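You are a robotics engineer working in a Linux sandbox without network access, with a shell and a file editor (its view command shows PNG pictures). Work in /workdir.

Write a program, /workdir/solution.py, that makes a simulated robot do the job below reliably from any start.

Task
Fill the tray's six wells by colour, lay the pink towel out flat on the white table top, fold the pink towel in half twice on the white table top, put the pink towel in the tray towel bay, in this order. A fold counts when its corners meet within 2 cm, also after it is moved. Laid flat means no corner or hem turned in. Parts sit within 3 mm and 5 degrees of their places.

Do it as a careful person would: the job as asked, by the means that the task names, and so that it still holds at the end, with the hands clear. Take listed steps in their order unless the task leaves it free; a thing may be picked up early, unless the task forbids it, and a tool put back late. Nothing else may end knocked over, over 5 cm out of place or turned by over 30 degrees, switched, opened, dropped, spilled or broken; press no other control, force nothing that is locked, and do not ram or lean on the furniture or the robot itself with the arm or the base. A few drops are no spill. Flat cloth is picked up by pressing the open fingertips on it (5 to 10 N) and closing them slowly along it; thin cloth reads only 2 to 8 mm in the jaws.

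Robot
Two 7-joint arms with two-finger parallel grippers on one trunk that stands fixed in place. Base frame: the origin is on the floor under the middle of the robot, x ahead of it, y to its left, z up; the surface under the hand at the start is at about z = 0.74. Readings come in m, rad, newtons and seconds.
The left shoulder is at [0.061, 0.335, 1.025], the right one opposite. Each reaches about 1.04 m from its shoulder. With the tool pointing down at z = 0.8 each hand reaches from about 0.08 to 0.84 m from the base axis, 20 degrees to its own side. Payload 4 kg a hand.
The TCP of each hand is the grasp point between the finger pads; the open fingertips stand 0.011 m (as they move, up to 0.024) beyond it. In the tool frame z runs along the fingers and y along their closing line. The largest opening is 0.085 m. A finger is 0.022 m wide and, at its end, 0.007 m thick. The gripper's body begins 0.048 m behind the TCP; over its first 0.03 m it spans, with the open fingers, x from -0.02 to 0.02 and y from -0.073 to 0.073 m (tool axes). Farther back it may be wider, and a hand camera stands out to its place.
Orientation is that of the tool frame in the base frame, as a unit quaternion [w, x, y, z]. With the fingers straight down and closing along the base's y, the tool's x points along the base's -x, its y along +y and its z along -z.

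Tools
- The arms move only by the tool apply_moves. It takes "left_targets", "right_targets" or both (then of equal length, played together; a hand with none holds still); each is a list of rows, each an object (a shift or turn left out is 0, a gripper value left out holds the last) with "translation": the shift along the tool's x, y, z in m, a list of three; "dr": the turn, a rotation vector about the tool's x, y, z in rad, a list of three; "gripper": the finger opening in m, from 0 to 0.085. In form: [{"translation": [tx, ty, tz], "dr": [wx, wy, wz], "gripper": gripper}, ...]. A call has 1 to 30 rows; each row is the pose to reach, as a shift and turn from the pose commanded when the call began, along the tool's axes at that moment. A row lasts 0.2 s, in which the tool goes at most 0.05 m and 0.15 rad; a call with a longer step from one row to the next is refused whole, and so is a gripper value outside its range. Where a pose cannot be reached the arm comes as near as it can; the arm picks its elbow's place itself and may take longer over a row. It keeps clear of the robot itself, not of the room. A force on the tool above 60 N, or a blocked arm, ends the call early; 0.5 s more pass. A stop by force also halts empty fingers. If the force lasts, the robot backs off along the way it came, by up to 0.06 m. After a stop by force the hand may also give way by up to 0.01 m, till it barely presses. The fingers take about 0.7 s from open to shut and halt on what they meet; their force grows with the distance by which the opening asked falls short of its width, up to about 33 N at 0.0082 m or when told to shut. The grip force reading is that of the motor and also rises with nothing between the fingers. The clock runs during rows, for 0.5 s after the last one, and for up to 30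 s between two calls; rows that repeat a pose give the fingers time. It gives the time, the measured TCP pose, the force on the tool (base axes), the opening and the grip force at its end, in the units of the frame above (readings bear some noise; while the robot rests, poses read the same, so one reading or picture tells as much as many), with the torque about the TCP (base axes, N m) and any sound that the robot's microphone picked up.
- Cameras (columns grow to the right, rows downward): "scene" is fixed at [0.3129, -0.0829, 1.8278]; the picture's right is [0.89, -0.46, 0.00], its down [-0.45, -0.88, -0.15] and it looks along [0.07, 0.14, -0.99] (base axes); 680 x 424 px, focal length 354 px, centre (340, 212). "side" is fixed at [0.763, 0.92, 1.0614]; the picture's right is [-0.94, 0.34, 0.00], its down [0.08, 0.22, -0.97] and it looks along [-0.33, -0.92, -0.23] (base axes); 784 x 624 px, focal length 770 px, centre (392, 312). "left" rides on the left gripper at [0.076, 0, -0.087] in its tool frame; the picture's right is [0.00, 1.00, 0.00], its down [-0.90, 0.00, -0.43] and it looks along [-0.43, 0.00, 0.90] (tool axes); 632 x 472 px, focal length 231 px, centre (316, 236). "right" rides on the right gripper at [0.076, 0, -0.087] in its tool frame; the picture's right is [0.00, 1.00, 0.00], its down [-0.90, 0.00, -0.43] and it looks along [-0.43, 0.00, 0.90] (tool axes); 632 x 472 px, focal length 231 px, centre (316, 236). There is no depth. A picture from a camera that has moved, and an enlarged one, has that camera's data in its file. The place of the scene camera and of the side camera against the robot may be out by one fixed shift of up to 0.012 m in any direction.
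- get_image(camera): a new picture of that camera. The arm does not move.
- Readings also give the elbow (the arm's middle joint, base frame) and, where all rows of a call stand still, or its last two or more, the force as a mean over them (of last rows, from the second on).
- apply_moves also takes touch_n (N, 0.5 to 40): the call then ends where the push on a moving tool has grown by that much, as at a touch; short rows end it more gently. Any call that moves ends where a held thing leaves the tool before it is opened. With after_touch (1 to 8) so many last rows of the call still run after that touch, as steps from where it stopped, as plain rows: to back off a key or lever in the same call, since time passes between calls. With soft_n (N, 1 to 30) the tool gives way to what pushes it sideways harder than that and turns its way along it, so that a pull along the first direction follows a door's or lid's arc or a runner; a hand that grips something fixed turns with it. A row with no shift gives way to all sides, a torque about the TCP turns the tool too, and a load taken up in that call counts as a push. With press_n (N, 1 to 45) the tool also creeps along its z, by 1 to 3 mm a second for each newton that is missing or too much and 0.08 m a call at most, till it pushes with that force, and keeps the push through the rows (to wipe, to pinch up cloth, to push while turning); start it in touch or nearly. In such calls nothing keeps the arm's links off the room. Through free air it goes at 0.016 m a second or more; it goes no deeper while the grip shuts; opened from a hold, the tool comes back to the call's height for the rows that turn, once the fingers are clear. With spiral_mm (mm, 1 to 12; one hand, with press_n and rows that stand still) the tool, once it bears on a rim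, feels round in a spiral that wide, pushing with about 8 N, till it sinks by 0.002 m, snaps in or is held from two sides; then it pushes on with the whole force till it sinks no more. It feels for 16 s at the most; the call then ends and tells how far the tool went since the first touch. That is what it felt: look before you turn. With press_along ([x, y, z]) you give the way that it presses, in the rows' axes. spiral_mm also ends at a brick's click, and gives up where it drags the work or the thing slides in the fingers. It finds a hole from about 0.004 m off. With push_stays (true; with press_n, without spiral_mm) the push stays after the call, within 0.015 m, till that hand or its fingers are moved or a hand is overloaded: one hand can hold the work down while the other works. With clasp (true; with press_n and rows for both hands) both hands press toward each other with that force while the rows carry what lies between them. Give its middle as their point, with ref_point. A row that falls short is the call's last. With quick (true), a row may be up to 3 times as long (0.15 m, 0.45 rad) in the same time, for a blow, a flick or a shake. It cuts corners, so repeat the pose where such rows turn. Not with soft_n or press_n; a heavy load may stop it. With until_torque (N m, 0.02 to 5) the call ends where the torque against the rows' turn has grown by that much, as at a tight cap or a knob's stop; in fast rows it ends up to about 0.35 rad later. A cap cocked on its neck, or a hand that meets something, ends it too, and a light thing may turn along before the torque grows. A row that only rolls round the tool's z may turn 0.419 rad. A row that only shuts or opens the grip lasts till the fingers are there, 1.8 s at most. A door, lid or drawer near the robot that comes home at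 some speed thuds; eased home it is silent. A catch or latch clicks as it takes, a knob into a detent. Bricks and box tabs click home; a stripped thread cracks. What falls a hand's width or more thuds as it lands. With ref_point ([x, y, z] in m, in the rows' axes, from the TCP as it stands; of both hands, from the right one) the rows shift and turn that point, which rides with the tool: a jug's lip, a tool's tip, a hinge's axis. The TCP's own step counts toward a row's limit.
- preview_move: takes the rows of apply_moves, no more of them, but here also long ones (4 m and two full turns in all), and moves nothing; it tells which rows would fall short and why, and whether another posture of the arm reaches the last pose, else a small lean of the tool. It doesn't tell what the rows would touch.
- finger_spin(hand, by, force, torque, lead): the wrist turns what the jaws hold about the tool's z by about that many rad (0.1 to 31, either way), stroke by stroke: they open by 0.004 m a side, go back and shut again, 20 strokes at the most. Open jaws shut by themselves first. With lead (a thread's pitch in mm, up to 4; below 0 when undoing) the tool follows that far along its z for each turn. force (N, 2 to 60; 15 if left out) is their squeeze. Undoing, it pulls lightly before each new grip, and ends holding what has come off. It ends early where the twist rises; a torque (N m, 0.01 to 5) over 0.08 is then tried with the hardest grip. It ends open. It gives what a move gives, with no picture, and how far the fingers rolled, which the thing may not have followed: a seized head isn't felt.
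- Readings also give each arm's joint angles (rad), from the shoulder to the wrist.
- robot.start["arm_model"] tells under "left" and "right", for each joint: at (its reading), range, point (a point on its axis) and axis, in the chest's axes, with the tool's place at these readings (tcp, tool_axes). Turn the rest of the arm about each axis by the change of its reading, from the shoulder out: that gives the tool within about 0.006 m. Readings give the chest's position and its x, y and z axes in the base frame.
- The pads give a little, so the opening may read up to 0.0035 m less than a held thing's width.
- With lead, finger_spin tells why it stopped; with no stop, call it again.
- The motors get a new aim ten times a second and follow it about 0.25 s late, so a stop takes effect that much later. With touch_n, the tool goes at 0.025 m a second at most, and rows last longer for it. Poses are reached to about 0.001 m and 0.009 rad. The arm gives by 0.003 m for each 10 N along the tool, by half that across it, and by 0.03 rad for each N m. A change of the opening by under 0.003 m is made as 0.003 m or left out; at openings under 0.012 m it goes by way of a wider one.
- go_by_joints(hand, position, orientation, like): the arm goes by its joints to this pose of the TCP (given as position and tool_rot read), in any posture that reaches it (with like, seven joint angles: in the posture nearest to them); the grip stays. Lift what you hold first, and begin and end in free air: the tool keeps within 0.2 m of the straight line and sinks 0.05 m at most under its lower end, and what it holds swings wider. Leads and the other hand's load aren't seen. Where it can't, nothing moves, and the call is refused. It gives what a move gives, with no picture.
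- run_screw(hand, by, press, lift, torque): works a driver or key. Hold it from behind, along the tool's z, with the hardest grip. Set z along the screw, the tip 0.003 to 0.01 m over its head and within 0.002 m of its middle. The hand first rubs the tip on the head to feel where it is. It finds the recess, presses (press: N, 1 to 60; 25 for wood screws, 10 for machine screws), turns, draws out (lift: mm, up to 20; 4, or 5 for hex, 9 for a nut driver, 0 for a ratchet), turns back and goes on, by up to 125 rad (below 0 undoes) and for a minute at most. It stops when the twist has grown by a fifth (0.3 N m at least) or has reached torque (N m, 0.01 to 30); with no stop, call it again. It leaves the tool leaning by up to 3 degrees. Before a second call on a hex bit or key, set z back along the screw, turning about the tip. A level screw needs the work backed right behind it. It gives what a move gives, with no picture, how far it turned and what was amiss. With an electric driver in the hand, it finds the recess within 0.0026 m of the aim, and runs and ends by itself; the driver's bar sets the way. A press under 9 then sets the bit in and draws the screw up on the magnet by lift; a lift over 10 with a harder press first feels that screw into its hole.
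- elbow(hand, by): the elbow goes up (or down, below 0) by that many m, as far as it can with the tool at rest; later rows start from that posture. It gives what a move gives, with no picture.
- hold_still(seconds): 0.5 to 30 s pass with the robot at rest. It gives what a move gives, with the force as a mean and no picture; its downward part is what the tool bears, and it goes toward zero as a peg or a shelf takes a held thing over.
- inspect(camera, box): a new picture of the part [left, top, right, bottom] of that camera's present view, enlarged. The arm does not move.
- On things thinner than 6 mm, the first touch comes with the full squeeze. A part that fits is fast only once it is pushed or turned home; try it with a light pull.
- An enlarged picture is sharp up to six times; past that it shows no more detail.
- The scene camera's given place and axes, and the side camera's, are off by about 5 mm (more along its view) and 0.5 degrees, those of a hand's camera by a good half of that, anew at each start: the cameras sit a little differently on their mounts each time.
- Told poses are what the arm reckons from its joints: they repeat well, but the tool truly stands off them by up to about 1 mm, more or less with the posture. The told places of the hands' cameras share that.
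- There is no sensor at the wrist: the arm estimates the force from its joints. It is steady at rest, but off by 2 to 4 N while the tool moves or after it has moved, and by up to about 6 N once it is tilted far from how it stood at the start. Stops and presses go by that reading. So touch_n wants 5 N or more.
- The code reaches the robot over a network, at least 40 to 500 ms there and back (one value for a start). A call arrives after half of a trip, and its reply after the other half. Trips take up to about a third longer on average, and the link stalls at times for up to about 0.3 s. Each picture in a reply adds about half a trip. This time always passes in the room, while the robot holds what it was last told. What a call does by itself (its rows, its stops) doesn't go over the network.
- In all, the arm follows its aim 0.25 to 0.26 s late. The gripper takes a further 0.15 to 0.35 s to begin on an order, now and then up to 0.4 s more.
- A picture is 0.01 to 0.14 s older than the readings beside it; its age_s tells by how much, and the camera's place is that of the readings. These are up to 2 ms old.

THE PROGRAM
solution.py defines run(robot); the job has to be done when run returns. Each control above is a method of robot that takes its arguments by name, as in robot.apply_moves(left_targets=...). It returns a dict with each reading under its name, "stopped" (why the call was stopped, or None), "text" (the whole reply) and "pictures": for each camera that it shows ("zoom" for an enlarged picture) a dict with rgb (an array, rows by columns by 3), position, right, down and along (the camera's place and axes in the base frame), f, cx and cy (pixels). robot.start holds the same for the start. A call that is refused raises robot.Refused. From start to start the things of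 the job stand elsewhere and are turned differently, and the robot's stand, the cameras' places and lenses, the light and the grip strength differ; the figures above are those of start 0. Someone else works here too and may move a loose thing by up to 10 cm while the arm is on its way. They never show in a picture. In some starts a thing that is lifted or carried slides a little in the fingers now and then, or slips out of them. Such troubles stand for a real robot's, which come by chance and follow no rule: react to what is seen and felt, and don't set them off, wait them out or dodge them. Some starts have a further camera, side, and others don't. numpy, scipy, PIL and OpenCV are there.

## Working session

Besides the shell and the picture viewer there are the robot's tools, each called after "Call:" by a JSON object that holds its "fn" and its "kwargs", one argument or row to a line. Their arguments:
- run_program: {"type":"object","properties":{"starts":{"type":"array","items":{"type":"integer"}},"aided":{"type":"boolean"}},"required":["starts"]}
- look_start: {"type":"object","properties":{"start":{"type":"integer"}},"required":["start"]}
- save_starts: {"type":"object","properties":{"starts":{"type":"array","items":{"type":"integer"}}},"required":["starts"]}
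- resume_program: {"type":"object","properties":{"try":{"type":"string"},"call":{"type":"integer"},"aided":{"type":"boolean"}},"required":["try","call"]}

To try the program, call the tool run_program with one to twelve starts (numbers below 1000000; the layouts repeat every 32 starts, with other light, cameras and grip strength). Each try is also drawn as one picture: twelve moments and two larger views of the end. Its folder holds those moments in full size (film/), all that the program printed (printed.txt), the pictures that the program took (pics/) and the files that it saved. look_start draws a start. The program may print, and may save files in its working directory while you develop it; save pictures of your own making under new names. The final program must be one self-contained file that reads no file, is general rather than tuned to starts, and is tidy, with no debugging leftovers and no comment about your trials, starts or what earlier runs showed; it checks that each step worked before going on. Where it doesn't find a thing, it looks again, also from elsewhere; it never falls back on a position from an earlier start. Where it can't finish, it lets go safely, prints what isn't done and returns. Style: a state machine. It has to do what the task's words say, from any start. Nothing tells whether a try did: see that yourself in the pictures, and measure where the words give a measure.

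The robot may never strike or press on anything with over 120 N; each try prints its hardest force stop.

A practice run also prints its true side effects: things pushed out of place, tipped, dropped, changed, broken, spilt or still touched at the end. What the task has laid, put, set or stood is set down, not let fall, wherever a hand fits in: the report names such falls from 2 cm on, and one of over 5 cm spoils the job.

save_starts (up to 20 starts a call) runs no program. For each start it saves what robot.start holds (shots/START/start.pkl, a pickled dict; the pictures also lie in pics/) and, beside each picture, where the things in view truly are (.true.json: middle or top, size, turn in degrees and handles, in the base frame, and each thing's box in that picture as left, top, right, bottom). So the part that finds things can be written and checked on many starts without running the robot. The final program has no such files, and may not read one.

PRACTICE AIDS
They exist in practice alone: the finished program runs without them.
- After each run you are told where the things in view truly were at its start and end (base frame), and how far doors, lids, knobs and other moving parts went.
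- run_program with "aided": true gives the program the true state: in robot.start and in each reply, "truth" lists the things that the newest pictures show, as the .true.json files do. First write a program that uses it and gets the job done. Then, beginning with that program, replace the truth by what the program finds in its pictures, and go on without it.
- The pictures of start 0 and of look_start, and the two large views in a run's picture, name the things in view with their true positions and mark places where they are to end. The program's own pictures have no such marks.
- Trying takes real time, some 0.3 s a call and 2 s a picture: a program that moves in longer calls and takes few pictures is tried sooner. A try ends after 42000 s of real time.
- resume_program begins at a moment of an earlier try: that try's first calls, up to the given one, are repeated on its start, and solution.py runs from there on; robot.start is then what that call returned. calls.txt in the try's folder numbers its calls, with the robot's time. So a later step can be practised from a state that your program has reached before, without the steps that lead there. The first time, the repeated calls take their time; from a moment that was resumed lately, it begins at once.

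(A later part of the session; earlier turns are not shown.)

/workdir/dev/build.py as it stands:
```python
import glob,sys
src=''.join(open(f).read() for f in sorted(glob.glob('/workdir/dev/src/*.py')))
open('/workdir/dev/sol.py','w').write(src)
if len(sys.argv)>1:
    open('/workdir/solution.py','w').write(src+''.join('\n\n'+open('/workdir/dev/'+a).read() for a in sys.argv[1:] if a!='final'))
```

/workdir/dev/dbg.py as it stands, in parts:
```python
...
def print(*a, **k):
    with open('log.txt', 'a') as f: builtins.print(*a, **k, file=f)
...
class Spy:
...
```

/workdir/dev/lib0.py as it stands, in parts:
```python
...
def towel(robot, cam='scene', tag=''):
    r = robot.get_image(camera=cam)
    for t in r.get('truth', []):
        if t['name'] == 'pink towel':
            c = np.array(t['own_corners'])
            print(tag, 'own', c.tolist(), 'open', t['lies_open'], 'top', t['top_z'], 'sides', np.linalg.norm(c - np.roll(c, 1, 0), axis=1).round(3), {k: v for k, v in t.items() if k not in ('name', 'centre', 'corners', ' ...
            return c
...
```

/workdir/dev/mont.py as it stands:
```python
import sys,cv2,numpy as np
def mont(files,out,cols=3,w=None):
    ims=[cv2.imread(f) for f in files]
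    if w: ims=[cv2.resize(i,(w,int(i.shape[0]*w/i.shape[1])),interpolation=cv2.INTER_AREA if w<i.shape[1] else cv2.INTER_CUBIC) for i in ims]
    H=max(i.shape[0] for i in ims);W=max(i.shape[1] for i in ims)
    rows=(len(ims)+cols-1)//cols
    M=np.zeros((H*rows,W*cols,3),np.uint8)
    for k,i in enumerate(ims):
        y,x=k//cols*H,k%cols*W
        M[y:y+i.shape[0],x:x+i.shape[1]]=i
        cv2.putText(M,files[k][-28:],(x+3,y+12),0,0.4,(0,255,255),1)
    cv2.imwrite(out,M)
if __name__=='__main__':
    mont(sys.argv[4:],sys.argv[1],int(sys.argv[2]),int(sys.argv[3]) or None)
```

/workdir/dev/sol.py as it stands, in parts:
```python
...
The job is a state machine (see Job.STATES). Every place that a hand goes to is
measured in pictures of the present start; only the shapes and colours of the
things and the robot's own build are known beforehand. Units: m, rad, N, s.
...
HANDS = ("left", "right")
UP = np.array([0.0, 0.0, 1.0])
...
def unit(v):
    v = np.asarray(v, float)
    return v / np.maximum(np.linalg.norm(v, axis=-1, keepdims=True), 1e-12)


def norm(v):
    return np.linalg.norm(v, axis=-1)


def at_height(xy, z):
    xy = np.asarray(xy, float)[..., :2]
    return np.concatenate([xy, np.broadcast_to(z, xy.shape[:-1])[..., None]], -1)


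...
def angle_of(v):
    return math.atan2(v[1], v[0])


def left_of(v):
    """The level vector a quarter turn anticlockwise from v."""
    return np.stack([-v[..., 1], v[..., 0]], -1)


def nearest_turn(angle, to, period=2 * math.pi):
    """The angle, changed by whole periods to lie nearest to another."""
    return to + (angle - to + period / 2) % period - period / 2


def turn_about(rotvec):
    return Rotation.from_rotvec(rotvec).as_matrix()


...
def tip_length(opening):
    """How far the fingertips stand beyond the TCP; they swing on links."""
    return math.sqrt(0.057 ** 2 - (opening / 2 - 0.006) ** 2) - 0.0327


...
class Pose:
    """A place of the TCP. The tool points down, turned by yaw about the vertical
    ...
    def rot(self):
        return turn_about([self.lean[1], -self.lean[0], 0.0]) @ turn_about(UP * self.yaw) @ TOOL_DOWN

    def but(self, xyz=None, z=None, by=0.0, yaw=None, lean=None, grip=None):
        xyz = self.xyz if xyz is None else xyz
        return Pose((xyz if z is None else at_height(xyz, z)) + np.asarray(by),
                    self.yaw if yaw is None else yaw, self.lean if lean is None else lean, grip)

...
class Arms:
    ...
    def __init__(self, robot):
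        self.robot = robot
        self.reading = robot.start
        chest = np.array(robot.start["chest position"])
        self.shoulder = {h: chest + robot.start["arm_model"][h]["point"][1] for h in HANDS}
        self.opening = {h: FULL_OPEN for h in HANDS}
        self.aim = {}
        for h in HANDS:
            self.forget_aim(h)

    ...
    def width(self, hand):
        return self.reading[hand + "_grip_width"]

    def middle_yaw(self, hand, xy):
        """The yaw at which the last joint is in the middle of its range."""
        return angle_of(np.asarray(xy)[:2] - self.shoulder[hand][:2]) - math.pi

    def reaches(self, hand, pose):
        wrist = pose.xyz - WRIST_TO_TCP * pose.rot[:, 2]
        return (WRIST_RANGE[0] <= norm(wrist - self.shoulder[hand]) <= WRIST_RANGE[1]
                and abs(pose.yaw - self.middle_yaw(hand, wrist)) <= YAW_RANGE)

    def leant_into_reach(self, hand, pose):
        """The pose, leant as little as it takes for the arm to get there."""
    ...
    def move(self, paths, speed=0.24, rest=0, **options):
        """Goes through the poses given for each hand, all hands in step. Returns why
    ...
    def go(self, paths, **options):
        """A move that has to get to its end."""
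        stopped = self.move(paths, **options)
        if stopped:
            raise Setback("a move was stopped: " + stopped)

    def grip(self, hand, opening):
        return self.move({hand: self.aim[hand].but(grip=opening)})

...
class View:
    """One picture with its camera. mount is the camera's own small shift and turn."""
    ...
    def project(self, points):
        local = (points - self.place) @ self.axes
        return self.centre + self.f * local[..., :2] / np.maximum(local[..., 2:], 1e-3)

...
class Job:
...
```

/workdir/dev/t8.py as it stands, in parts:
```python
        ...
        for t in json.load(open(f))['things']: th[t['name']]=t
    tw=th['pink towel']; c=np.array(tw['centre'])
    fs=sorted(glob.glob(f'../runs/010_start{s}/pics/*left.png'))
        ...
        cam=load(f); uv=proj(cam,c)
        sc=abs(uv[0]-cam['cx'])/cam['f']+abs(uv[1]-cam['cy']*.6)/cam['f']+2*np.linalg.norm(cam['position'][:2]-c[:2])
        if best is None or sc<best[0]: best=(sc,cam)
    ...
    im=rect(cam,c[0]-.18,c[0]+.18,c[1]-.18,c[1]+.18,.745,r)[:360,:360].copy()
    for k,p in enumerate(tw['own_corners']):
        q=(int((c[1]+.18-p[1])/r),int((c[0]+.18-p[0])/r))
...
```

```bash
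cd /workdir/dev; cat > xl.py <<'E'
D = math.radians
NS = 0
def setup(robot):
    global ROBOT, JOB, A, E
    ROBOT = Spy(robot)
    if 'arm_model' not in robot.start: print('no arm model', list(robot.start))
    JOB = Job(ROBOT); A = JOB.arms; E = JOB.eyes
    for h in HANDS: A.opening[h] = A.width(h)
def say(tag=''):
    r = A.reading
    print(tag, 't', r['time'], *[f"| {h[0]} {r[h+'_position']} F{r[h+'_force']} w{r[h+'_grip_width']} g{r[h+'_grasp_force']}" for h in HANDS], (r['stopped'] or '')[:50])
def own(tag=None):
    t = ROBOT.truth['pink towel']; c = np.array(t['own_corners'])
    if tag is not None: print(tag, 'own', c.tolist(), 'open', t['lies_open'], 'top', t['top_z'], 'sides', norm(c - np.roll(c, -1, 0)).round(3), {k: v for k, v in t.items() if k not in ('name', 'centre', 'corners', 'top_z', 'own_corners', 'lies_open', 'box')})
    return c
def snap(tag, cam='side', at=None, half=0.25):
    global NS
    if cam in ('side', 'scene'):
        if cam not in snap.pics: snap.pics[cam] = ROBOT.get_image(camera=cam)['pictures'][cam]
        pic = snap.pics[cam]
        if at is None: at = own().mean(0)
        d = np.array(at) - pic['position']; z = d @ pic['along']
        u = pic['cx'] + pic['f'] * (d @ pic['right']) / z; v = pic['cy'] + pic['f'] * (d @ pic['down']) / z
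        H, W = pic['rgb'].shape[:2]; h = min(H / 2, pic['f'] * half / z); w = h * W / H
        u = np.clip(u, w, W - w); v = np.clip(v, h, H - h)
        pic = ROBOT.inspect(camera=cam, box=[int(u - w), int(v - h), int(u + w), int(v + h)])['pictures']['zoom']
    else:
        pic = ROBOT.get_image(camera=cam)['pictures'][cam]
    im = np.ascontiguousarray(pic['rgb'][..., ::-1])
    v = View(pic, None)
    for k, q in enumerate(v.project(own(tag))):
        cv2.circle(im, (int(q[0]), int(q[1])), 3, (0, 255, 0), 1); cv2.putText(im, str(k), (int(q[0]) + 5, int(q[1])), 0, .5, (0, 255, 0), 1)
    NS += 1
    cv2.imwrite(f's{NS:02d}_{tag}_{cam}.png', im)
snap.pics = {}
def yaw_for(hand, xy, closing, period=math.pi, bias=0.0):
    """yaw whose closing line lies along the level direction closing"""
    return nearest_turn(angle_of(closing) - math.pi / 2, A.middle_yaw(hand, xy) + bias, period)
def tips_at(xy, z, yaw, lean=(0, 0), opening=0.04):
    p = Pose(at_height(xy, z), yaw, lean)
    return p.but(by=-p.rot[:, 2] * tip_length(opening), grip=opening)
def pinch(poses, force=7, opening=0.04, step=0.005, hover=0.07):
    """poses: fingertips on the cloth"""
    up = {h: [A.aim[h].but(z=max(A.aim[h].xyz[2], p.xyz[2] + hover)), p.but(by=UP * hover, grip=opening), p.but(by=UP * 0.008)] for h, p in poses.items()}
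    A.go(up)
    A.move({h: [A.aim[h].but()] for h in poses}, rest=4, press_n=force); say('pressed')
    n = round(opening / step)
    A.move({h: [A.aim[h].but(by=UP * 0.0002 * (k % 2), grip=opening * (1 - (k + 1) / n)) for k in range(n)] for h in poses}, rest=2, press_n=force); say('closed')
E
cat > e10.py <<'E'
def run(robot):
    setup(robot)
    snap('heap', 'scene')
    c = own(); mid = np.array(ROBOT.truth['pink towel']['centre'])
    inward = unit((mid - c[3])[:2])
    xy = c[3][:2] + 0.02 * inward
    A.go({'left': A.aim['left'].but(z=0.95)})
    p = tips_at(xy, 0.746, yaw_for('left', xy, inward))
    print(p.xyz, p.yaw, A.reaches('left', p))
    pinch({'left': p})
    snap('pinched', 'left')
    A.go({'left': A.aim['left'].but(by=UP * 0.06)}); say('up')
    snap('up', 'side', A.aim['left'].xyz, 0.1)
    hi = A.leant_into_reach('left', A.aim['left'].but(xyz=(0.66, 0.2, 1.17)))
    A.go({'left': hi}); say('hi')
    far = A.leant_into_reach('left', Pose((0.60, -0.2, 1.17), hi.yaw))
    print(far.lean)
    A.go({'left': far}, rest=3); say('far')
    snap('hang', 'side', (0.6, -0.2, 0.95), 0.28)
    A.go({'left': [A.leant_into_reach('left', far.but(xyz=q, lean=(0, 0))) for q in ((0.60, -0.19, 1.12), (0.58, 0.13, 0.80), (0.58, 0.15, 0.772))]}); say('laid')
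    snap('laid', 'side', (0.6, -0.05, 0.76), 0.2)
    A.grip('left', 0.04)
    A.go({'left': [A.aim['left'].but(by=UP * 0.08), Pose((0.45, 0.3, 1.05), A.aim['left'].yaw)]})
    snap('free', 'scene', (0.6, -0.05, 0.76), 0.28)
    snap('free', 'side', (0.6, -0.05, 0.76), 0.2)
E
python3 build.py dbg.py xl.py e10.py
```

```text
(no output)
```

Call:
{"fn": "resume_program", "kwargs": {
  "try": "010_start18",
  "call": 125,
  "aided": true
}}

```text
start 18: the program ran to its end; ended at 193 s after 19 calls; force stops 0; side effects: none; picture: runs/011_start18/film.png
truly, at the start (base frame, m): green mask cup middle [0.57, 0.319, 0.763], turned -73.0 degrees; orange scrub pot middle [0.599, 0.221, 0.765], turned -73.0 degrees; blue toner flask middle [0.617, 0.027, 0.783], turned -94.0 degrees; black charcoal tub middle [0.512, 0.017, 0.766], turned 38.0 degrees; red balm stick middle [0.565, 0.097, 0.771], turned 84.0 degrees; purple face roller middle [0.81, 0.39, 0.796], turned 39.0 degrees; pink towel middle [0.79, 0.198, 0.759], its own corners [[0.803, 0.211, 0.743], [0.9, 0.153, 0.748], [0.688, 0.125, 0.743], [0.773, 0.325, 0.744]], 36% lying open; white table top top [0.608, -0.256, 0.74], turned 90.0 degrees; tray towel bay top [0.39, 0.225, 0.745], turned 90.0 degrees; roller holder middle [0.648, 0.393, 0.753], turned -90.0 degrees; facial tray middle [0.39, 0.269, 0.752], turned -90.0 degrees
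truly, at the end (base frame, m): green mask cup middle [0.463, 0.373, 0.768], turned -74.0 degrees; orange scrub pot middle [0.402, 0.392, 0.77], turned -44.0 degrees; blue toner flask middle [0.36, 0.35, 0.788], turned -93.0 degrees; black charcoal tub middle [0.305, 0.366, 0.771], turned 68.0 degrees; red balm stick middle [0.341, 0.398, 0.776], turned 144.0 degrees; purple face roller middle [0.411, 0.344, 0.801], turned 0.0 degrees; pink towel middle [0.602, -0.034, 0.753], its own corners [[0.708, -0.08, 0.743], [0.603, -0.155, 0.743], [0.558, -0.138, 0.75], [0.547, 0.155, 0.748]], 45% lying open; white table top top [0.608, -0.256, 0.74], turned 90.0 degrees; tray towel bay top [0.39, 0.224, 0.745], turned 90.0 degrees; facial tray middle [0.39, 0.268, 0.752], turned -90.0 degrees; roller holder middle [0.648, 0.393, 0.753], turned -90.0 degrees; folded grey t-shirt middle [0.462, -0.79, 0.769], turned -89.0 degrees; folded grey t-shirt middle [0.479, -0.785, 0.749], turned -91.0 degrees
```

```bash
cd /workdir/runs/011_start18; cat log.txt; cat calls.txt | tail -20; python3 ../../dev/mont.py ../../dev/m1.png 4 480 s*.png
```

```text
heap own [[0.803, 0.211, 0.743], [0.9, 0.153, 0.748], [0.688, 0.125, 0.743], [0.773, 0.325, 0.744]] open 0.36 top 0.799 sides [0.113 0.214 0.217 0.118] {}
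[0.7757 0.3052 0.7686] -3.0085253915812364 False
pressed t 169.1 | l [0.7766, 0.3059, 0.77] F[-1.8, -1.7, 4.1] w0.0404 g0.9 | r [0.3997, -0.45, 1.0397] F[1.9, 1.4, 0.8] w0.0853 g0.1 
closed t 178.3 | l [0.7779, 0.3039, 0.7706] F[0.4, -5.2, 6.8] w0.0056 g3.1 | r [0.3996, -0.45, 1.0397] F[1.9, 1.3, 0.7] w0.0853 g0.0 
pinched own [[0.803, 0.211, 0.743], [0.9, 0.153, 0.748], [0.688, 0.125, 0.743], [0.761, 0.335, 0.745]] open 0.38 top 0.792 sides [0.113 0.214 0.222 0.131] {}
up t 180.0 | l [0.7761, 0.3059, 0.8233] F[-0.5, -3.6, -0.2] w0.0027 g24.5 | r [0.3998, -0.45, 1.0396] F[1.7, 1.5, 0.5] w0.0853 g0.0 
up own [[0.803, 0.211, 0.743], [0.9, 0.153, 0.748], [0.687, 0.126, 0.743], [0.764, 0.334, 0.78]] open 0.38 top 0.801 sides [0.113 0.215 0.225 0.134] {}
hi t 182.5 | l [0.6612, 0.2005, 1.1694] F[0.2, -0.7, -3.1] w0.0027 g24.5 | r [0.4, -0.4498, 1.0396] F[0.0, 0.7, 0.1] w0.0853 g0.1 
[ 0.4135 -0.4067]
far t 185.5 | l [0.6004, -0.2003, 1.1703] F[-3.0, 0.6, -2.0] w0.0024 g25.0 | r [0.3998, -0.4501, 1.0396] F[-0.1, 0.7, -0.5] w0.0853 g0.0 
hang own [[0.674, -0.275, 0.904], [0.612, -0.145, 0.743], [0.595, -0.227, 0.844], [0.605, -0.179, 1.137]] open 0.14 top 1.155 sides [0.216 0.131 0.297 0.261] {}
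laid t 188.9 | l [0.5811, 0.1494, 0.7727] F[-0.8, -0.5, -0.3] w0.0 g18.4 | r [0.3999, -0.4499, 1.0397] F[0.3, 1.0, -0.9] w0.0853 g0.1 
laid own [[0.708, -0.08, 0.743], [0.603, -0.155, 0.743], [0.558, -0.137, 0.751], [0.558, 0.144, 0.742]] open 0.45 top 0.78 sides [0.129 0.049 0.281 0.27 ] {}
free own [[0.708, -0.08, 0.743], [0.603, -0.155, 0.743], [0.558, -0.138, 0.75], [0.547, 0.155, 0.748]] open 0.45 top 0.781 sides [0.129 0.049 0.293 0.285] {}
free own [[0.708, -0.08, 0.743], [0.603, -0.155, 0.743], [0.558, -0.138, 0.75], [0.547, 0.155, 0.748]] open 0.45 top 0.781 sides [0.129 0.049 0.293 0.285] {}
125 162.7 s inspect
126 162.8 s get_image
127 163.0 s inspect
128 163.9 s apply_moves
129 167.5 s apply_moves
130 169.1 s apply_moves
131 178.3 s apply_moves
132 178.4 s get_image
133 180.0 s apply_moves
134 180.1 s get_image
135 180.2 s inspect
136 182.5 s apply_moves
137 185.5 s apply_moves
138 185.6 s inspect
139 188.9 s apply_moves
140 189.0 s inspect
141 190.4 s apply_moves
142 192.6 s apply_moves
143 192.7 s inspect
144 192.9 s inspect
```

View /workdir/dev/m1.png

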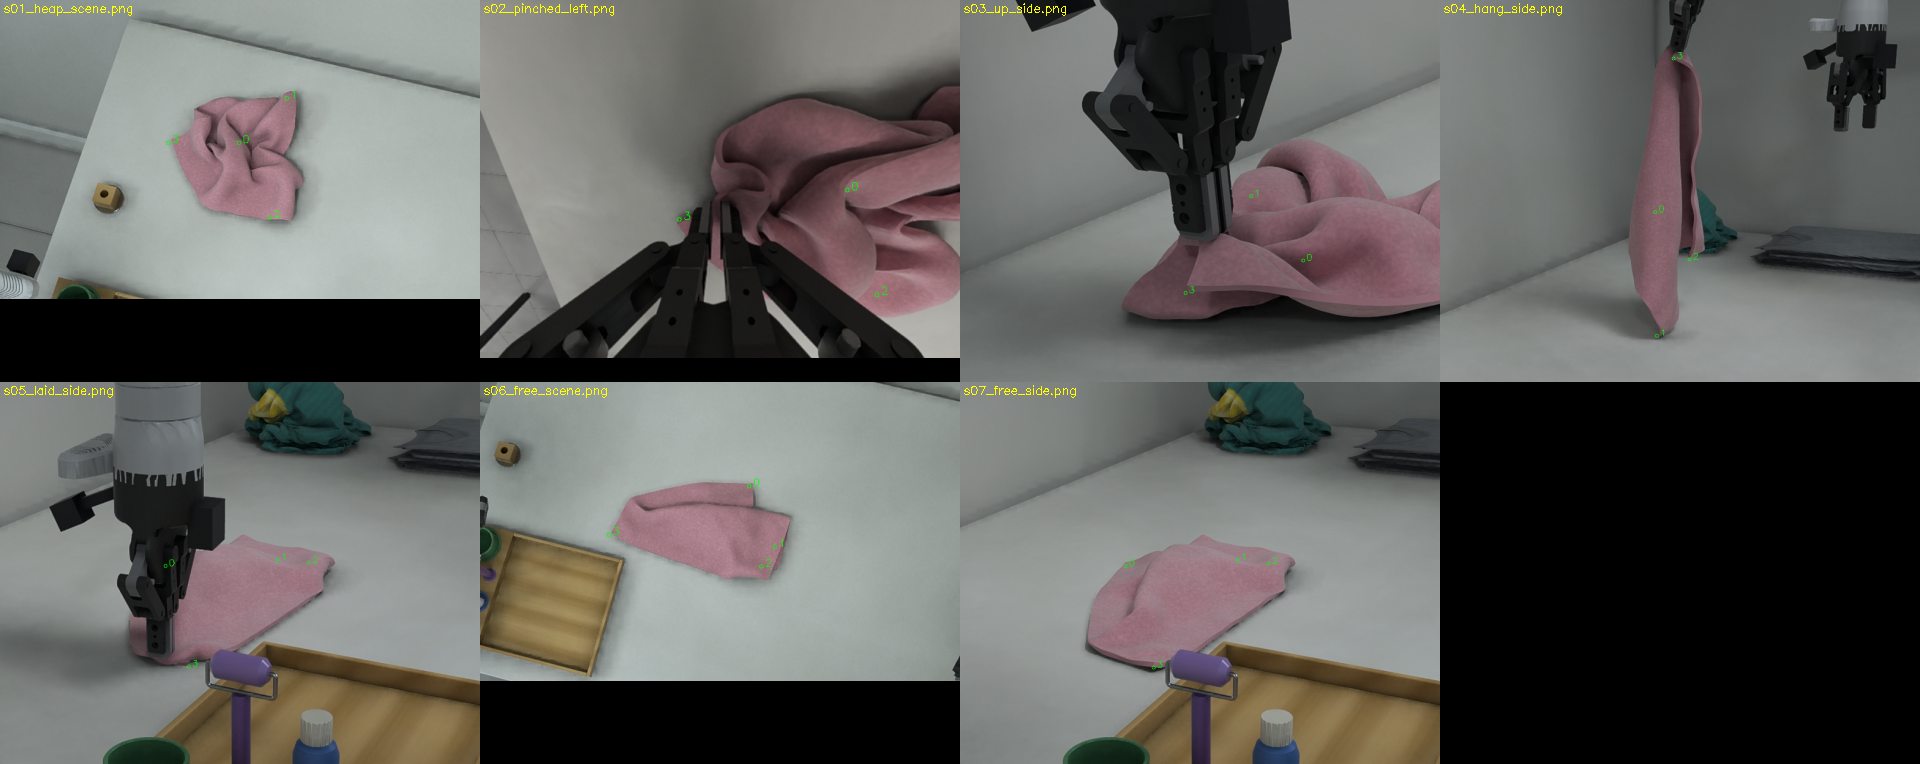

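```bash
cd /workdir/dev; python3 - <<'E'
s=open('xl.py').read()
s=s[:s.index('def pinch')]+'''
def pinch(poses, force=7, opening=0.04, steps=2, hover=0.07):
    """poses: fingertips on the cloth"""
    up = {h: [A.aim[h].but(z=max(A.aim[h].xyz[2], p.xyz[2] + hover)), p.but(by=UP * hover, grip=opening), p.but(by=UP * 0.006)] for h, p in poses.items()}
    A.go(up)
    A.move({h: [A.aim[h].but()] for h in poses}, rest=4, press_n=force); say('pressed')
    A.move({h: [A.aim[h].but(grip=opening * (1 - (k + 1) / steps)) for k in range(steps)] for h in poses}, press_n=force); say('closed')
def R(h, p): return A.leant_into_reach(h, p)
def park():
    A.go({h: [A.aim[h].but(by=UP * 0.08), Pose((0.36, y, 1.05), A.aim[h].yaw)] for h, y in (('left', 0.36), ('right', -0.5))})
'''
open('xl.py','w').write(s)
E
cat > e11.py <<'E'
def run(robot):
    setup(robot)
    snap('heap', 'scene')
    c = own()
    inw = {'left': unit(np.array([0.8, -0.7])), 'right': unit(np.array([-0.6, 0.8]))}
    xy = {'left': c[3][:2] + 0.02 * inw['left'], 'right': c[0][:2] + 0.02 * inw['right']}
    goal_in = {'left': unit(np.array([1., -1.])), 'right': unit(np.array([1., 1.]))}
    turn = {h: nearest_turn(angle_of(goal_in[h]) - angle_of(inw[h]), 0) for h in HANDS}
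    P = {h: tips_at(xy[h], 0.746, yaw_for(h, xy[h], inw[h], bias=-turn[h] / 2)) for h in HANDS}
    print({h: (p.xyz, p.yaw, A.reaches(h, p), turn[h]) for h, p in P.items()})
    pinch(P)
    snap('pinched', 'left'); snap('pinched', 'right')
    A.go({h: A.aim[h].but(by=UP * 0.08) for h in HANDS}); say('up')
    snap('up', 'side', None, 0.2)
    yc = -0.11
    G = {h: Pose((0.60, yc + s * 0.11, 1.12), P[h].yaw + turn[h]) for h, s in (('left', 1), ('right', -1))}
    A.go({h: R(h, G[h]) for h in HANDS}, rest=3); say('hi')
    snap('hang', 'side', (0.6, yc, 0.95), 0.25)
    A.move({h: A.aim[h].but(by=(0, s * 0.05, 0)) for h, s in (('left', 1), ('right', -1))}, touch_n=6); say('taut')
    snap('taut', 'side', (0.6, yc, 0.95), 0.25)
    A.go({h: A.aim[h].but(by=(0, -s * 0.005, 0)) for h, s in (('left', 1), ('right', -1))}); say('ease')
    A.go({h: [R(h, Pose((x, A.aim[h].xyz[1], z), G[h].yaw)) for x, z in ((0.66, 1.10), (0.62, 1.04), (0.38, 0.80), (0.35, 0.775))] for h in HANDS}); say('laid')
    snap('laid', 'side', None, 0.2)
    A.move({h: A.aim[h].but(grip=0.04) for h in HANDS})
    park()
    snap('free', 'scene', None, 0.25)
    snap('free', 'side', None, 0.2)
E
python3 build.py dbg.py xl.py e11.py
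```

```text
(no output)
```

Call:
{"fn": "resume_program", "kwargs": {
  "try": "011_start18",
  "call": 144,
  "aided": true
}}

```text
start 18: the program ran to its end; ended at 222 s after 21 calls; force stops 0; side effects: none; picture: runs/012_start18/film.png
truly, at the start (base frame, m): green mask cup middle [0.57, 0.319, 0.763], turned -73.0 degrees; orange scrub pot middle [0.599, 0.221, 0.765], turned -73.0 degrees; blue toner flask middle [0.617, 0.027, 0.783], turned -94.0 degrees; black charcoal tub middle [0.512, 0.017, 0.766], turned 38.0 degrees; red balm stick middle [0.565, 0.097, 0.771], turned 84.0 degrees; purple face roller middle [0.81, 0.39, 0.796], turned 39.0 degrees; pink towel middle [0.79, 0.198, 0.759], its own corners [[0.803, 0.211, 0.743], [0.9, 0.153, 0.748], [0.688, 0.125, 0.743], [0.773, 0.325, 0.744]], 36% lying open; white table top top [0.608, -0.256, 0.74], turned 90.0 degrees; tray towel bay top [0.39, 0.225, 0.745], turned 90.0 degrees; roller holder middle [0.648, 0.393, 0.753], turned -90.0 degrees; facial tray middle [0.39, 0.269, 0.752], turned -90.0 degrees
truly, at the end (base frame, m): green mask cup middle [0.463, 0.373, 0.768], turned -74.0 degrees; orange scrub pot middle [0.402, 0.392, 0.77], turned -44.0 degrees; blue toner flask middle [0.36, 0.35, 0.788], turned -93.0 degrees; black charcoal tub middle [0.305, 0.366, 0.771], turned 68.0 degrees; red balm stick middle [0.341, 0.398, 0.776], turned 144.0 degrees; purple face roller middle [0.411, 0.344, 0.801], turned 0.0 degrees; pink towel middle [0.447, -0.123, 0.746], its own corners [[0.343, -0.271, 0.75], [0.574, -0.285, 0.743], [0.567, 0.02, 0.748], [0.297, -0.014, 0.744]], 77% lying open; white table top top [0.608, -0.256, 0.74], turned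 90.0 degrees; tray towel bay top [0.39, 0.224, 0.745], turned 90.0 degrees; facial tray middle [0.39, 0.268, 0.752], turned -90.0 degrees; folded grey t-shirt middle [0.462, -0.79, 0.769], turned -89.0 degrees; roller holder middle [0.648, 0.393, 0.753], turned -90.0 degrees; folded grey t-shirt middle [0.479, -0.785, 0.749], turned -91.0 degrees
```

```bash
cd /workdir/runs/012_start18; cat log.txt; tail -1 calls.txt; python3 ../../dev/mont.py ../../dev/m1.png 4 480 s*.png
```

```text
heap own [[0.708, -0.08, 0.743], [0.603, -0.155, 0.743], [0.558, -0.138, 0.75], [0.547, 0.155, 0.748]] open 0.45 top 0.781 sides [0.129 0.049 0.293 0.285] {}
{'left': (array([0.5621, 0.1418, 0.7686]), -2.289626326416521, True, -0.06656816377582375), 'right': (array([ 0.696 , -0.064 ,  0.7686]), -2.4980915447965093, True, -1.4288992721907325)}
pressed t 198.4 | l [0.5641, 0.1404, 0.765] F[-0.5, -1.2, 8.0] w0.0413 g1.2 | r [0.6961, -0.0636, 0.7659] F[-1.1, 0.1, 5.2] w0.04 g1.0 
closed t 205.0 | l [0.5652, 0.1392, 0.7675] F[3.8, -4.1, 6.8] w0.006 g10.9 | r [0.6958, -0.0615, 0.7667] F[1.2, 1.7, 7.0] w0.0044 g15.8 
pinched own [[0.697, -0.063, 0.742], [0.603, -0.155, 0.743], [0.558, -0.138, 0.75], [0.563, 0.14, 0.742]] open 0.42 top 0.779 sides [0.132 0.049 0.278 0.243] {}
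pinched own [[0.697, -0.063, 0.742], [0.603, -0.155, 0.743], [0.558, -0.138, 0.75], [0.563, 0.14, 0.742]] open 0.42 top 0.779 sides [0.132 0.049 0.278 0.243] {}
up t 206.8 | l [0.5626, 0.1411, 0.8409] F[-2.0, -2.6, -1.8] w0.0044 g24.6 | r [0.6963, -0.0635, 0.8418] F[1.2, -0.2, -0.3] w0.0044 g14.8 
up own [[0.698, -0.065, 0.817], [0.602, -0.153, 0.743], [0.552, -0.129, 0.75], [0.561, 0.142, 0.815]] open 0.42 top 0.829 sides [0.15  0.056 0.279 0.248] {}
hi t 210.5 | l [0.6003, -0.0002, 1.1194] F[-0.8, -0.6, -1.5] w0.0044 g24.8 | r [0.5992, -0.2211, 1.1194] F[0.6, -0.2, -0.3] w0.0036 g24.7 
hang own [[0.599, -0.221, 1.094], [0.6, -0.26, 0.827], [0.548, 0.032, 0.833], [0.602, -0.001, 1.094]] open 0.19 top 1.107 sides [0.27  0.297 0.269 0.22 ] {}
taut t 212.3 | l [0.6003, 0.0116, 1.1199] F[-0.8, -3.1, -0.3] w0.0044 g24.8 | r [0.5996, -0.2335, 1.1193] F[0.4, 2.3, -0.2] w0.0036 g25.0 stopped in row 1 (left hand): the force on the too
taut own [[0.599, -0.233, 1.094], [0.573, -0.258, 0.825], [0.568, 0.038, 0.831], [0.602, 0.01, 1.094]] open 0.16 top 1.108 sides [0.271 0.296 0.267 0.243] {}
ease t 213.2 | l [0.601, 0.0089, 1.1198] F[0.5, -0.7, -1.9] w0.0044 g24.7 | r [0.5997, -0.2293, 1.1195] F[1.3, 0.8, 0.5] w0.0036 g24.8 
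laid t 216.7 | l [0.3497, 0.008, 0.776] F[1.2, -2.6, 0.8] w0.0044 g24.7 | r [0.349, -0.2286, 0.776] F[2.1, 0.8, 1.9] w0.0036 g25.4 
laid own [[0.347, -0.227, 0.751], [0.598, -0.266, 0.743], [0.559, 0.025, 0.747], [0.349, 0.008, 0.751]] open 0.69 top 0.774 sides [0.254 0.294 0.211 0.235] {}
free own [[0.343, -0.271, 0.75], [0.574, -0.285, 0.743], [0.567, 0.02, 0.748], [0.297, -0.014, 0.744]] open 0.77 top 0.772 sides [0.232 0.305 0.272 0.261] {}
free own [[0.343, -0.271, 0.75], [0.574, -0.285, 0.743], [0.567, 0.02, 0.748], [0.297, -0.014, 0.744]] open 0.77 top 0.772 sides [0.232 0.305 0.272 0.261] {}
165 222.0 s inspect
```

View /workdir/dev/m1.png

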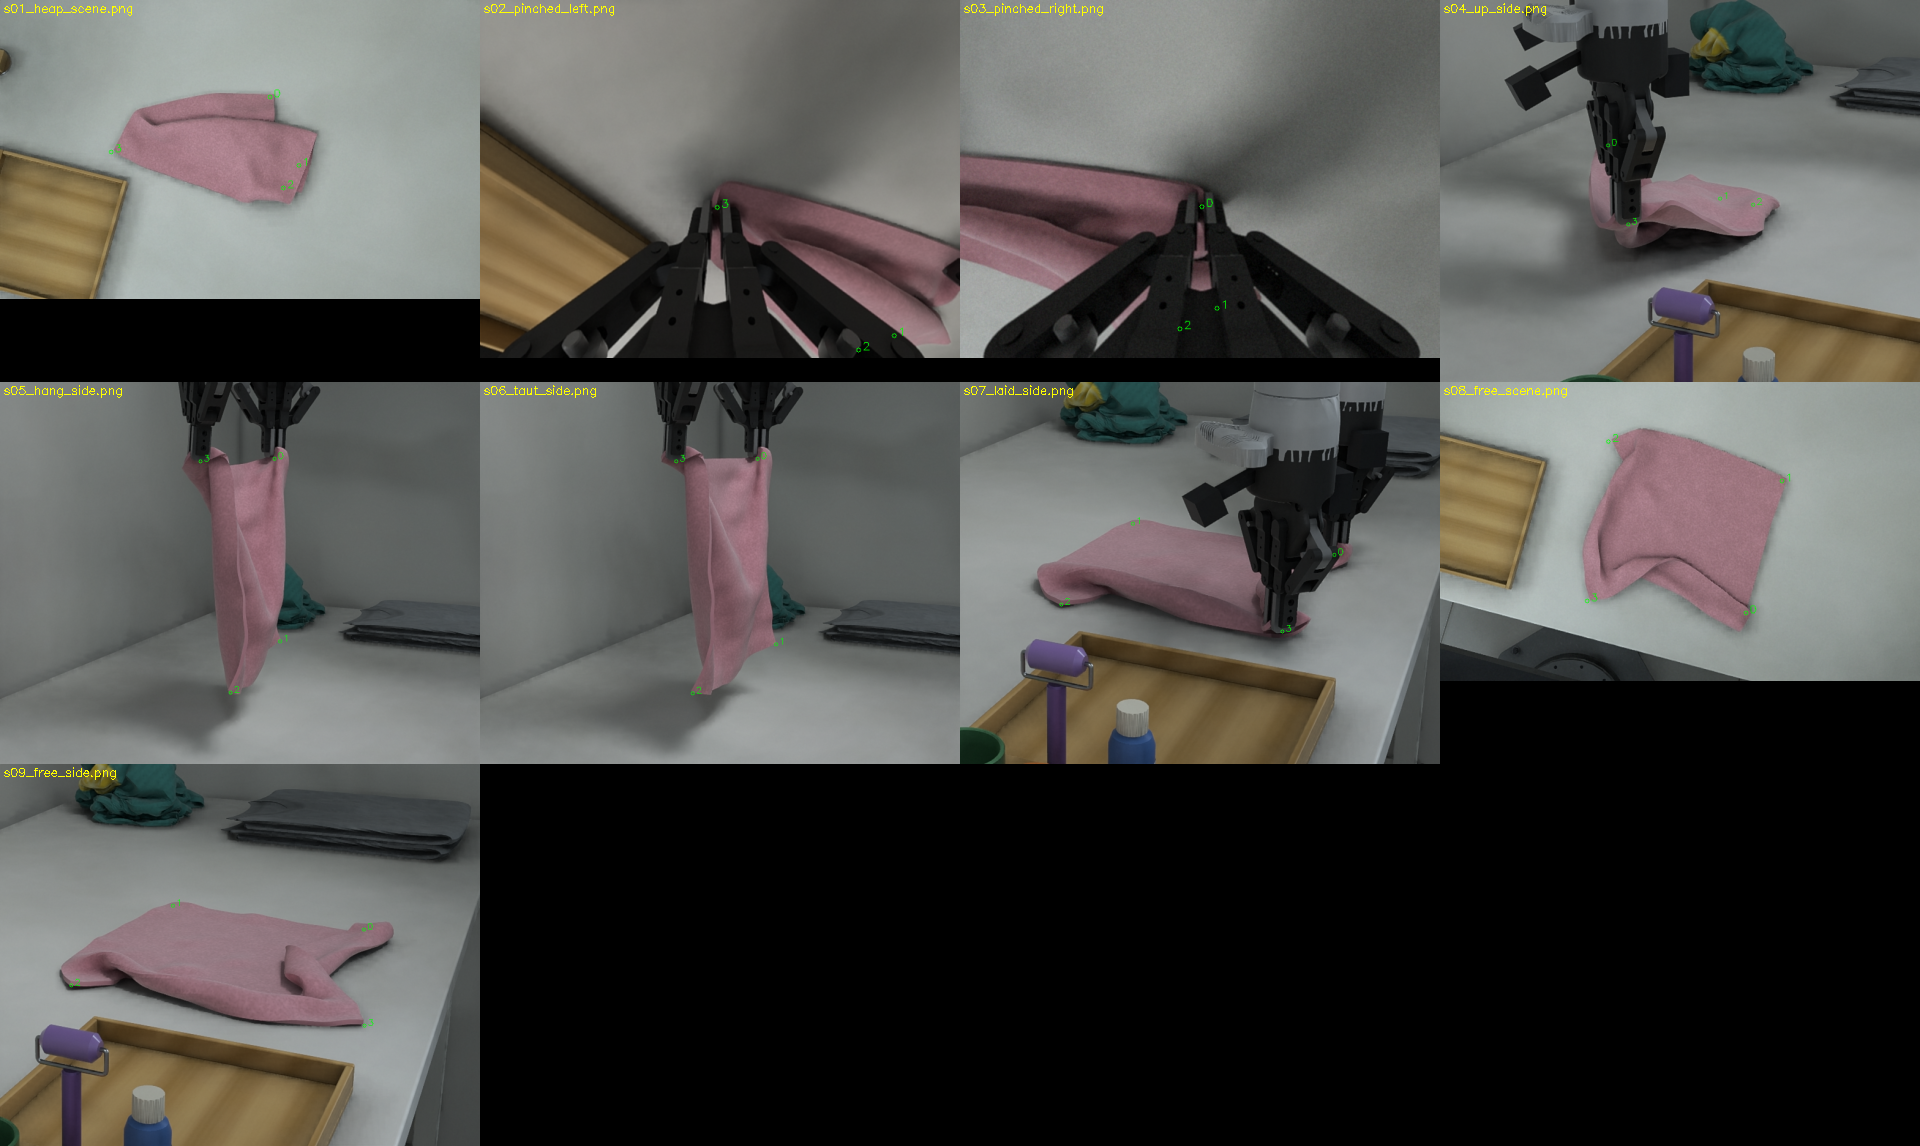

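```bash
cd /workdir/dev; cat > e12.py <<'E'
def run(robot):
    setup(robot)
    snap('heap', 'scene')
    c = own()
    along = unit((c[2] - c[1])[:2]); inw = left_of(along)
    xy = {'left': c[2][:2] + 0.015 * inw - 0.014 * along, 'right': c[1][:2] + 0.005 * inw + 0.014 * along}
    P = {h: tips_at(xy[h], 0.746, yaw_for(h, xy[h], inw)) for h in HANDS}
    print({h: (p.xyz, p.yaw, A.reaches(h, p)) for h, p in P.items()})
    pinch(P, steps=1)
    snap('pinched', 'left'); snap('pinched', 'right')
    A.go({h: A.aim[h].but(by=UP * 0.05 - [0.02, 0, 0]) for h in HANDS}); say('up')
    snap('up', 'side', A.aim['left'].xyz, 0.07)
    snap('up', 'side', A.aim['right'].xyz, 0.07)
    yc = -0.11
    G = {h: Pose((0.38, yc + s * 0.125, 1.10), P[h].yaw) for h, s in (('left', 1), ('right', -1))}
    A.go({h: R(h, G[h]) for h in HANDS}, rest=3); say('hi')
    A.move({h: A.aim[h].but(by=(0, s * 0.03, 0)) for h, s in (('left', 1), ('right', -1))}, touch_n=5); say('taut')
    snap('taut', 'side', (0.38, yc, 0.95), 0.25)
    A.go({h: A.aim[h].but(by=(0, -s * 0.003, 0)) for h, s in (('left', 1), ('right', -1))}); say('ease')
    A.go({h: [R(h, Pose((x, A.aim[h].xyz[1], z), G[h].yaw)) for x, z in ((0.33, 1.08), (0.36, 1.04), (0.60, 0.80), (0.63, 0.775))] for h in HANDS}); say('laid')
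    snap('laid', 'side', None, 0.2)
    A.move({h: A.aim[h].but(grip=0.04) for h in HANDS})
    park()
    snap('free', 'scene', None, 0.25)
    snap('free', 'side', None, 0.2)
E
python3 build.py dbg.py xl.py e12.py
```

```text
(no output)
```

Call:
{"fn": "resume_program", "kwargs": {
  "try": "012_start18",
  "call": 165,
  "aided": true
}}

```text
start 18: the program ran to its end; ended at 249 s after 21 calls; force stops 0; side effects: none; picture: runs/013_start18/film.png
truly, at the start (base frame, m): green mask cup middle [0.57, 0.319, 0.763], turned -73.0 degrees; orange scrub pot middle [0.599, 0.221, 0.765], turned -73.0 degrees; blue toner flask middle [0.617, 0.027, 0.783], turned -94.0 degrees; black charcoal tub middle [0.512, 0.017, 0.766], turned 38.0 degrees; red balm stick middle [0.565, 0.097, 0.771], turned 84.0 degrees; purple face roller middle [0.81, 0.39, 0.796], turned 39.0 degrees; pink towel middle [0.79, 0.198, 0.759], its own corners [[0.803, 0.211, 0.743], [0.9, 0.153, 0.748], [0.688, 0.125, 0.743], [0.773, 0.325, 0.744]], 36% lying open; white table top top [0.608, -0.256, 0.74], turned 90.0 degrees; tray towel bay top [0.39, 0.225, 0.745], turned 90.0 degrees; roller holder middle [0.648, 0.393, 0.753], turned -90.0 degrees; facial tray middle [0.39, 0.269, 0.752], turned -90.0 degrees
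truly, at the end (base frame, m): green mask cup middle [0.463, 0.373, 0.768], turned -74.0 degrees; orange scrub pot middle [0.402, 0.392, 0.77], turned -44.0 degrees; blue toner flask middle [0.36, 0.35, 0.788], turned -93.0 degrees; black charcoal tub middle [0.305, 0.366, 0.771], turned 68.0 degrees; red balm stick middle [0.341, 0.398, 0.776], turned 144.0 degrees; purple face roller middle [0.411, 0.344, 0.801], turned 0.0 degrees; pink towel middle [0.503, -0.098, 0.746], its own corners [[0.329, -0.234, 0.743], [0.64, -0.269, 0.744], [0.633, 0.038, 0.743], [0.435, 0.024, 0.743]], 88% lying open; white table top top [0.608, -0.256, 0.74], turned 90.0 degrees; tray towel bay top [0.39, 0.224, 0.745], turned 90.0 degrees; facial tray middle [0.39, 0.268, 0.752], turned -90.0 degrees; folded grey t-shirt middle [0.462, -0.79, 0.769], turned -89.0 degrees; roller holder middle [0.648, 0.393, 0.753], turned -90.0 degrees; folded grey t-shirt middle [0.479, -0.785, 0.749], turned -91.0 degrees
```

```bash
cd /workdir/runs/013_start18; cat log.txt; tail -1 calls.txt; python3 ../../dev/mont.py ../../dev/m1.png 4 400 s*.png
```

```text
heap own [[0.343, -0.271, 0.75], [0.574, -0.285, 0.743], [0.567, 0.02, 0.748], [0.297, -0.014, 0.744]] open 0.77 top 0.772 sides [0.232 0.305 0.272 0.261] {}
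{'left': (array([0.5523, 0.0057, 0.7686]), -4.689442189145337, True), 'right': (array([ 0.5687, -0.2711,  0.7686]), -1.5478495355555442, True)}
pressed t 229.5 | l [0.5554, 0.0067, 0.765] F[-1.1, -1.2, 4.2] w0.0408 g0.6 | r [0.5682, -0.2705, 0.7652] F[0.3, 0.1, 5.7] w0.0408 g1.3 
closed t 230.9 | l [0.5583, 0.0061, 0.767] F[2.4, -1.0, 7.6] w0.006 g24.5 | r [0.5681, -0.2696, 0.7668] F[0.1, 0.4, 6.9] w0.0024 g24.7 
pinched own [[0.355, -0.275, 0.751], [0.568, -0.281, 0.743], [0.559, 0.021, 0.742], [0.297, -0.011, 0.744]] open 0.73 top 0.772 sides [0.213 0.302 0.264 0.27 ] {}
pinched own [[0.355, -0.275, 0.751], [0.568, -0.281, 0.743], [0.559, 0.021, 0.742], [0.297, -0.011, 0.744]] open 0.73 top 0.772 sides [0.213 0.302 0.264 0.27 ] {}
up t 232.4 | l [0.5347, 0.0063, 0.8098] F[1.9, -4.3, -0.2] w0.0056 g25.0 | r [0.5477, -0.2701, 0.8137] F[0.2, -1.3, -0.7] w0.0024 g25.1 
up own [[0.354, -0.275, 0.751], [0.559, -0.273, 0.782], [0.536, 0.018, 0.78], [0.297, -0.011, 0.744]] open 0.68 top 0.806 sides [0.207 0.292 0.243 0.27 ] {}
up own [[0.354, -0.275, 0.751], [0.559, -0.273, 0.782], [0.536, 0.018, 0.78], [0.297, -0.011, 0.744]] open 0.67 top 0.806 sides [0.207 0.292 0.243 0.27 ] {}
hi t 235.5 | l [0.3804, 0.0156, 1.1007] F[1.0, -1.7, -0.7] w0.0056 g24.6 | r [0.3788, -0.2363, 1.0992] F[1.0, 1.0, 0.3] w0.0024 g25.0 
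taut t 237.6 | l [0.3805, 0.0414, 1.1004] F[-0.7, -5.2, -1.7] w0.0056 g24.6 | r [0.3789, -0.264, 1.0993] F[1.1, 1.9, -0.9] w0.0024 g25.2 stopped in row 1 (left hand): the force on the too
taut own [[0.356, -0.211, 0.773], [0.39, -0.271, 1.067], [0.383, 0.04, 1.067], [0.392, 0.053, 0.831]] open 0.12 top 1.095 sides [0.302 0.311 0.237 0.273] {}
ease t 238.6 | l [0.3811, 0.0392, 1.1003] F[-1.3, -2.4, -0.5] w0.0056 g25.1 | r [0.3794, -0.2606, 1.1] F[0.8, 0.9, -0.4] w0.0024 g24.7 
laid t 242.5 | l [0.6292, 0.0382, 0.7751] F[-0.5, -3.9, -0.5] w0.0056 g24.9 | r [0.6299, -0.2604, 0.776] F[-0.1, 0.5, 0.5] w0.0024 g24.8 
laid own [[0.329, -0.234, 0.743], [0.621, -0.265, 0.743], [0.631, 0.037, 0.743], [0.435, 0.024, 0.743]] open 0.84 top 0.771 sides [0.294 0.302 0.196 0.279] {}
free own [[0.329, -0.234, 0.743], [0.64, -0.269, 0.744], [0.633, 0.038, 0.743], [0.435, 0.024, 0.743]] open 0.88 top 0.777 sides [0.313 0.307 0.198 0.279] {}
free own [[0.329, -0.234, 0.743], [0.64, -0.269, 0.744], [0.633, 0.038, 0.743], [0.435, 0.024, 0.743]] open 0.88 top 0.777 sides [0.313 0.307 0.198 0.279] {}
186 248.9 s inspect
```

View /workdir/dev/m1.png

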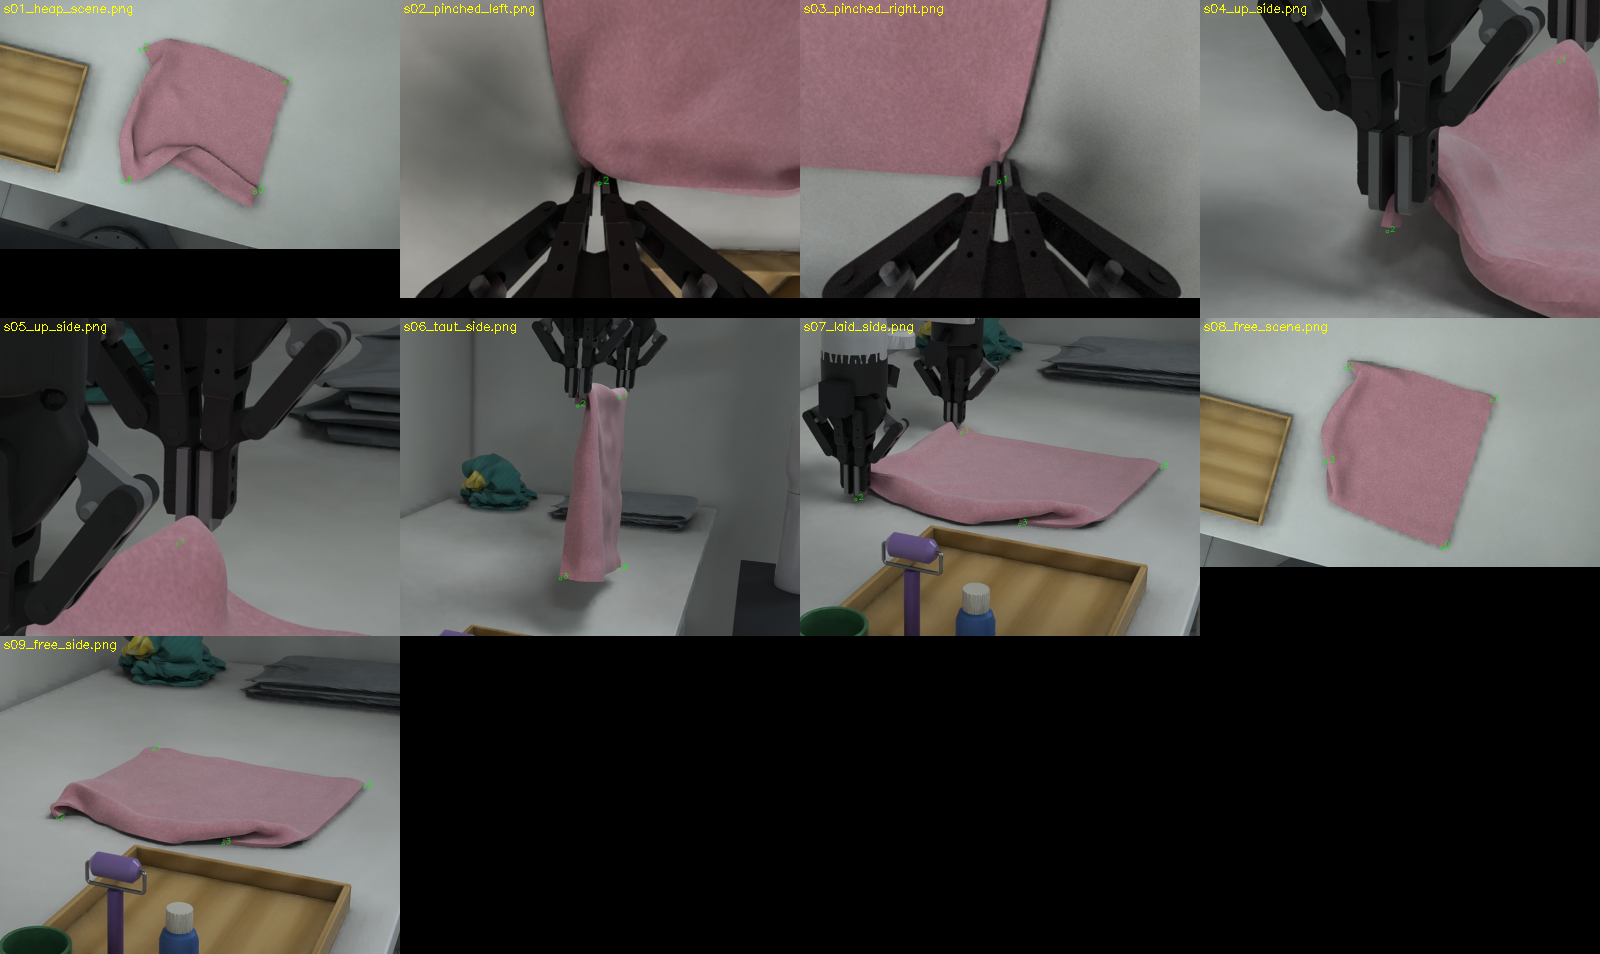

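```bash
cd /workdir/dev; cat > e13.py <<'E'
def run(robot):
    setup(robot)
    snap('heap', 'scene')
    c = own()
    along = unit((c[0] - c[1])[:2]); inw = -left_of(along)
    xy = {'left': c[0][:2] + 0.008 * inw - 0.014 * along, 'right': c[1][:2] + 0.008 * inw + 0.014 * along}
    turn = nearest_turn(0 - angle_of(inw), 0)
    P = {h: tips_at(xy[h], 0.746, yaw_for(h, xy[h], inw, bias=-turn / 2)) for h in HANDS}
    print(turn, {h: (p.xyz, p.yaw, A.reaches(h, p)) for h, p in P.items()})
    pinch(P, steps=1); print(A.reading['left_elbow'], A.reading['right_elbow'])
    snap('pinched', 'side', (0.45, -0.2, 1.0), 0.4)
    snap('pinched', 'left'); snap('pinched', 'right')
    yc = -0.11
    mid0 = (A.aim['left'].xyz + A.aim['right'].xyz) / 2; half = (A.aim['left'].xyz - A.aim['right'].xyz) / 2
    mid1 = np.array([0.60, yc, 1.10])
    path = {h: [R(h, Pose(mid0 + (mid1 - mid0) * np.array([k / 6, k / 6, min(1, k / 5)]) + s * 0.95 * turn_about(UP * turn * max(0, k - 2) / 4) @ half, P[h].yaw + turn * max(0, k - 2) / 4)) for k in range(1, 7)] for h, s in (('left', 1), ('right', -1))}
    A.go(path, rest=3); say('hi')
    A.move({h: A.aim[h].but(by=(0, s * 0.03, 0)) for h, s in (('left', 1), ('right', -1))}, touch_n=5); say('taut')
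    snap('taut', 'side', (0.6, yc, 0.95), 0.25)
    A.go({h: A.aim[h].but(by=(0, -s * 0.004, 0)) for h, s in (('left', 1), ('right', -1))}); say('ease')
    A.go({h: [R(h, Pose((x, A.aim[h].xyz[1], z), P[h].yaw + turn)) for x, z in ((0.66, 1.09), (0.62, 1.04), (0.38, 0.80), (0.35, 0.775))] for h in HANDS}); say('laid')
    snap('laid', 'side', None, 0.2)
    A.move({h: A.aim[h].but(grip=0.04) for h in HANDS})
    park()
    snap('free', 'scene', None, 0.25)
    snap('free', 'side', None, 0.2)
E
python3 build.py dbg.py xl.py e13.py
```

```text
(no output)
```

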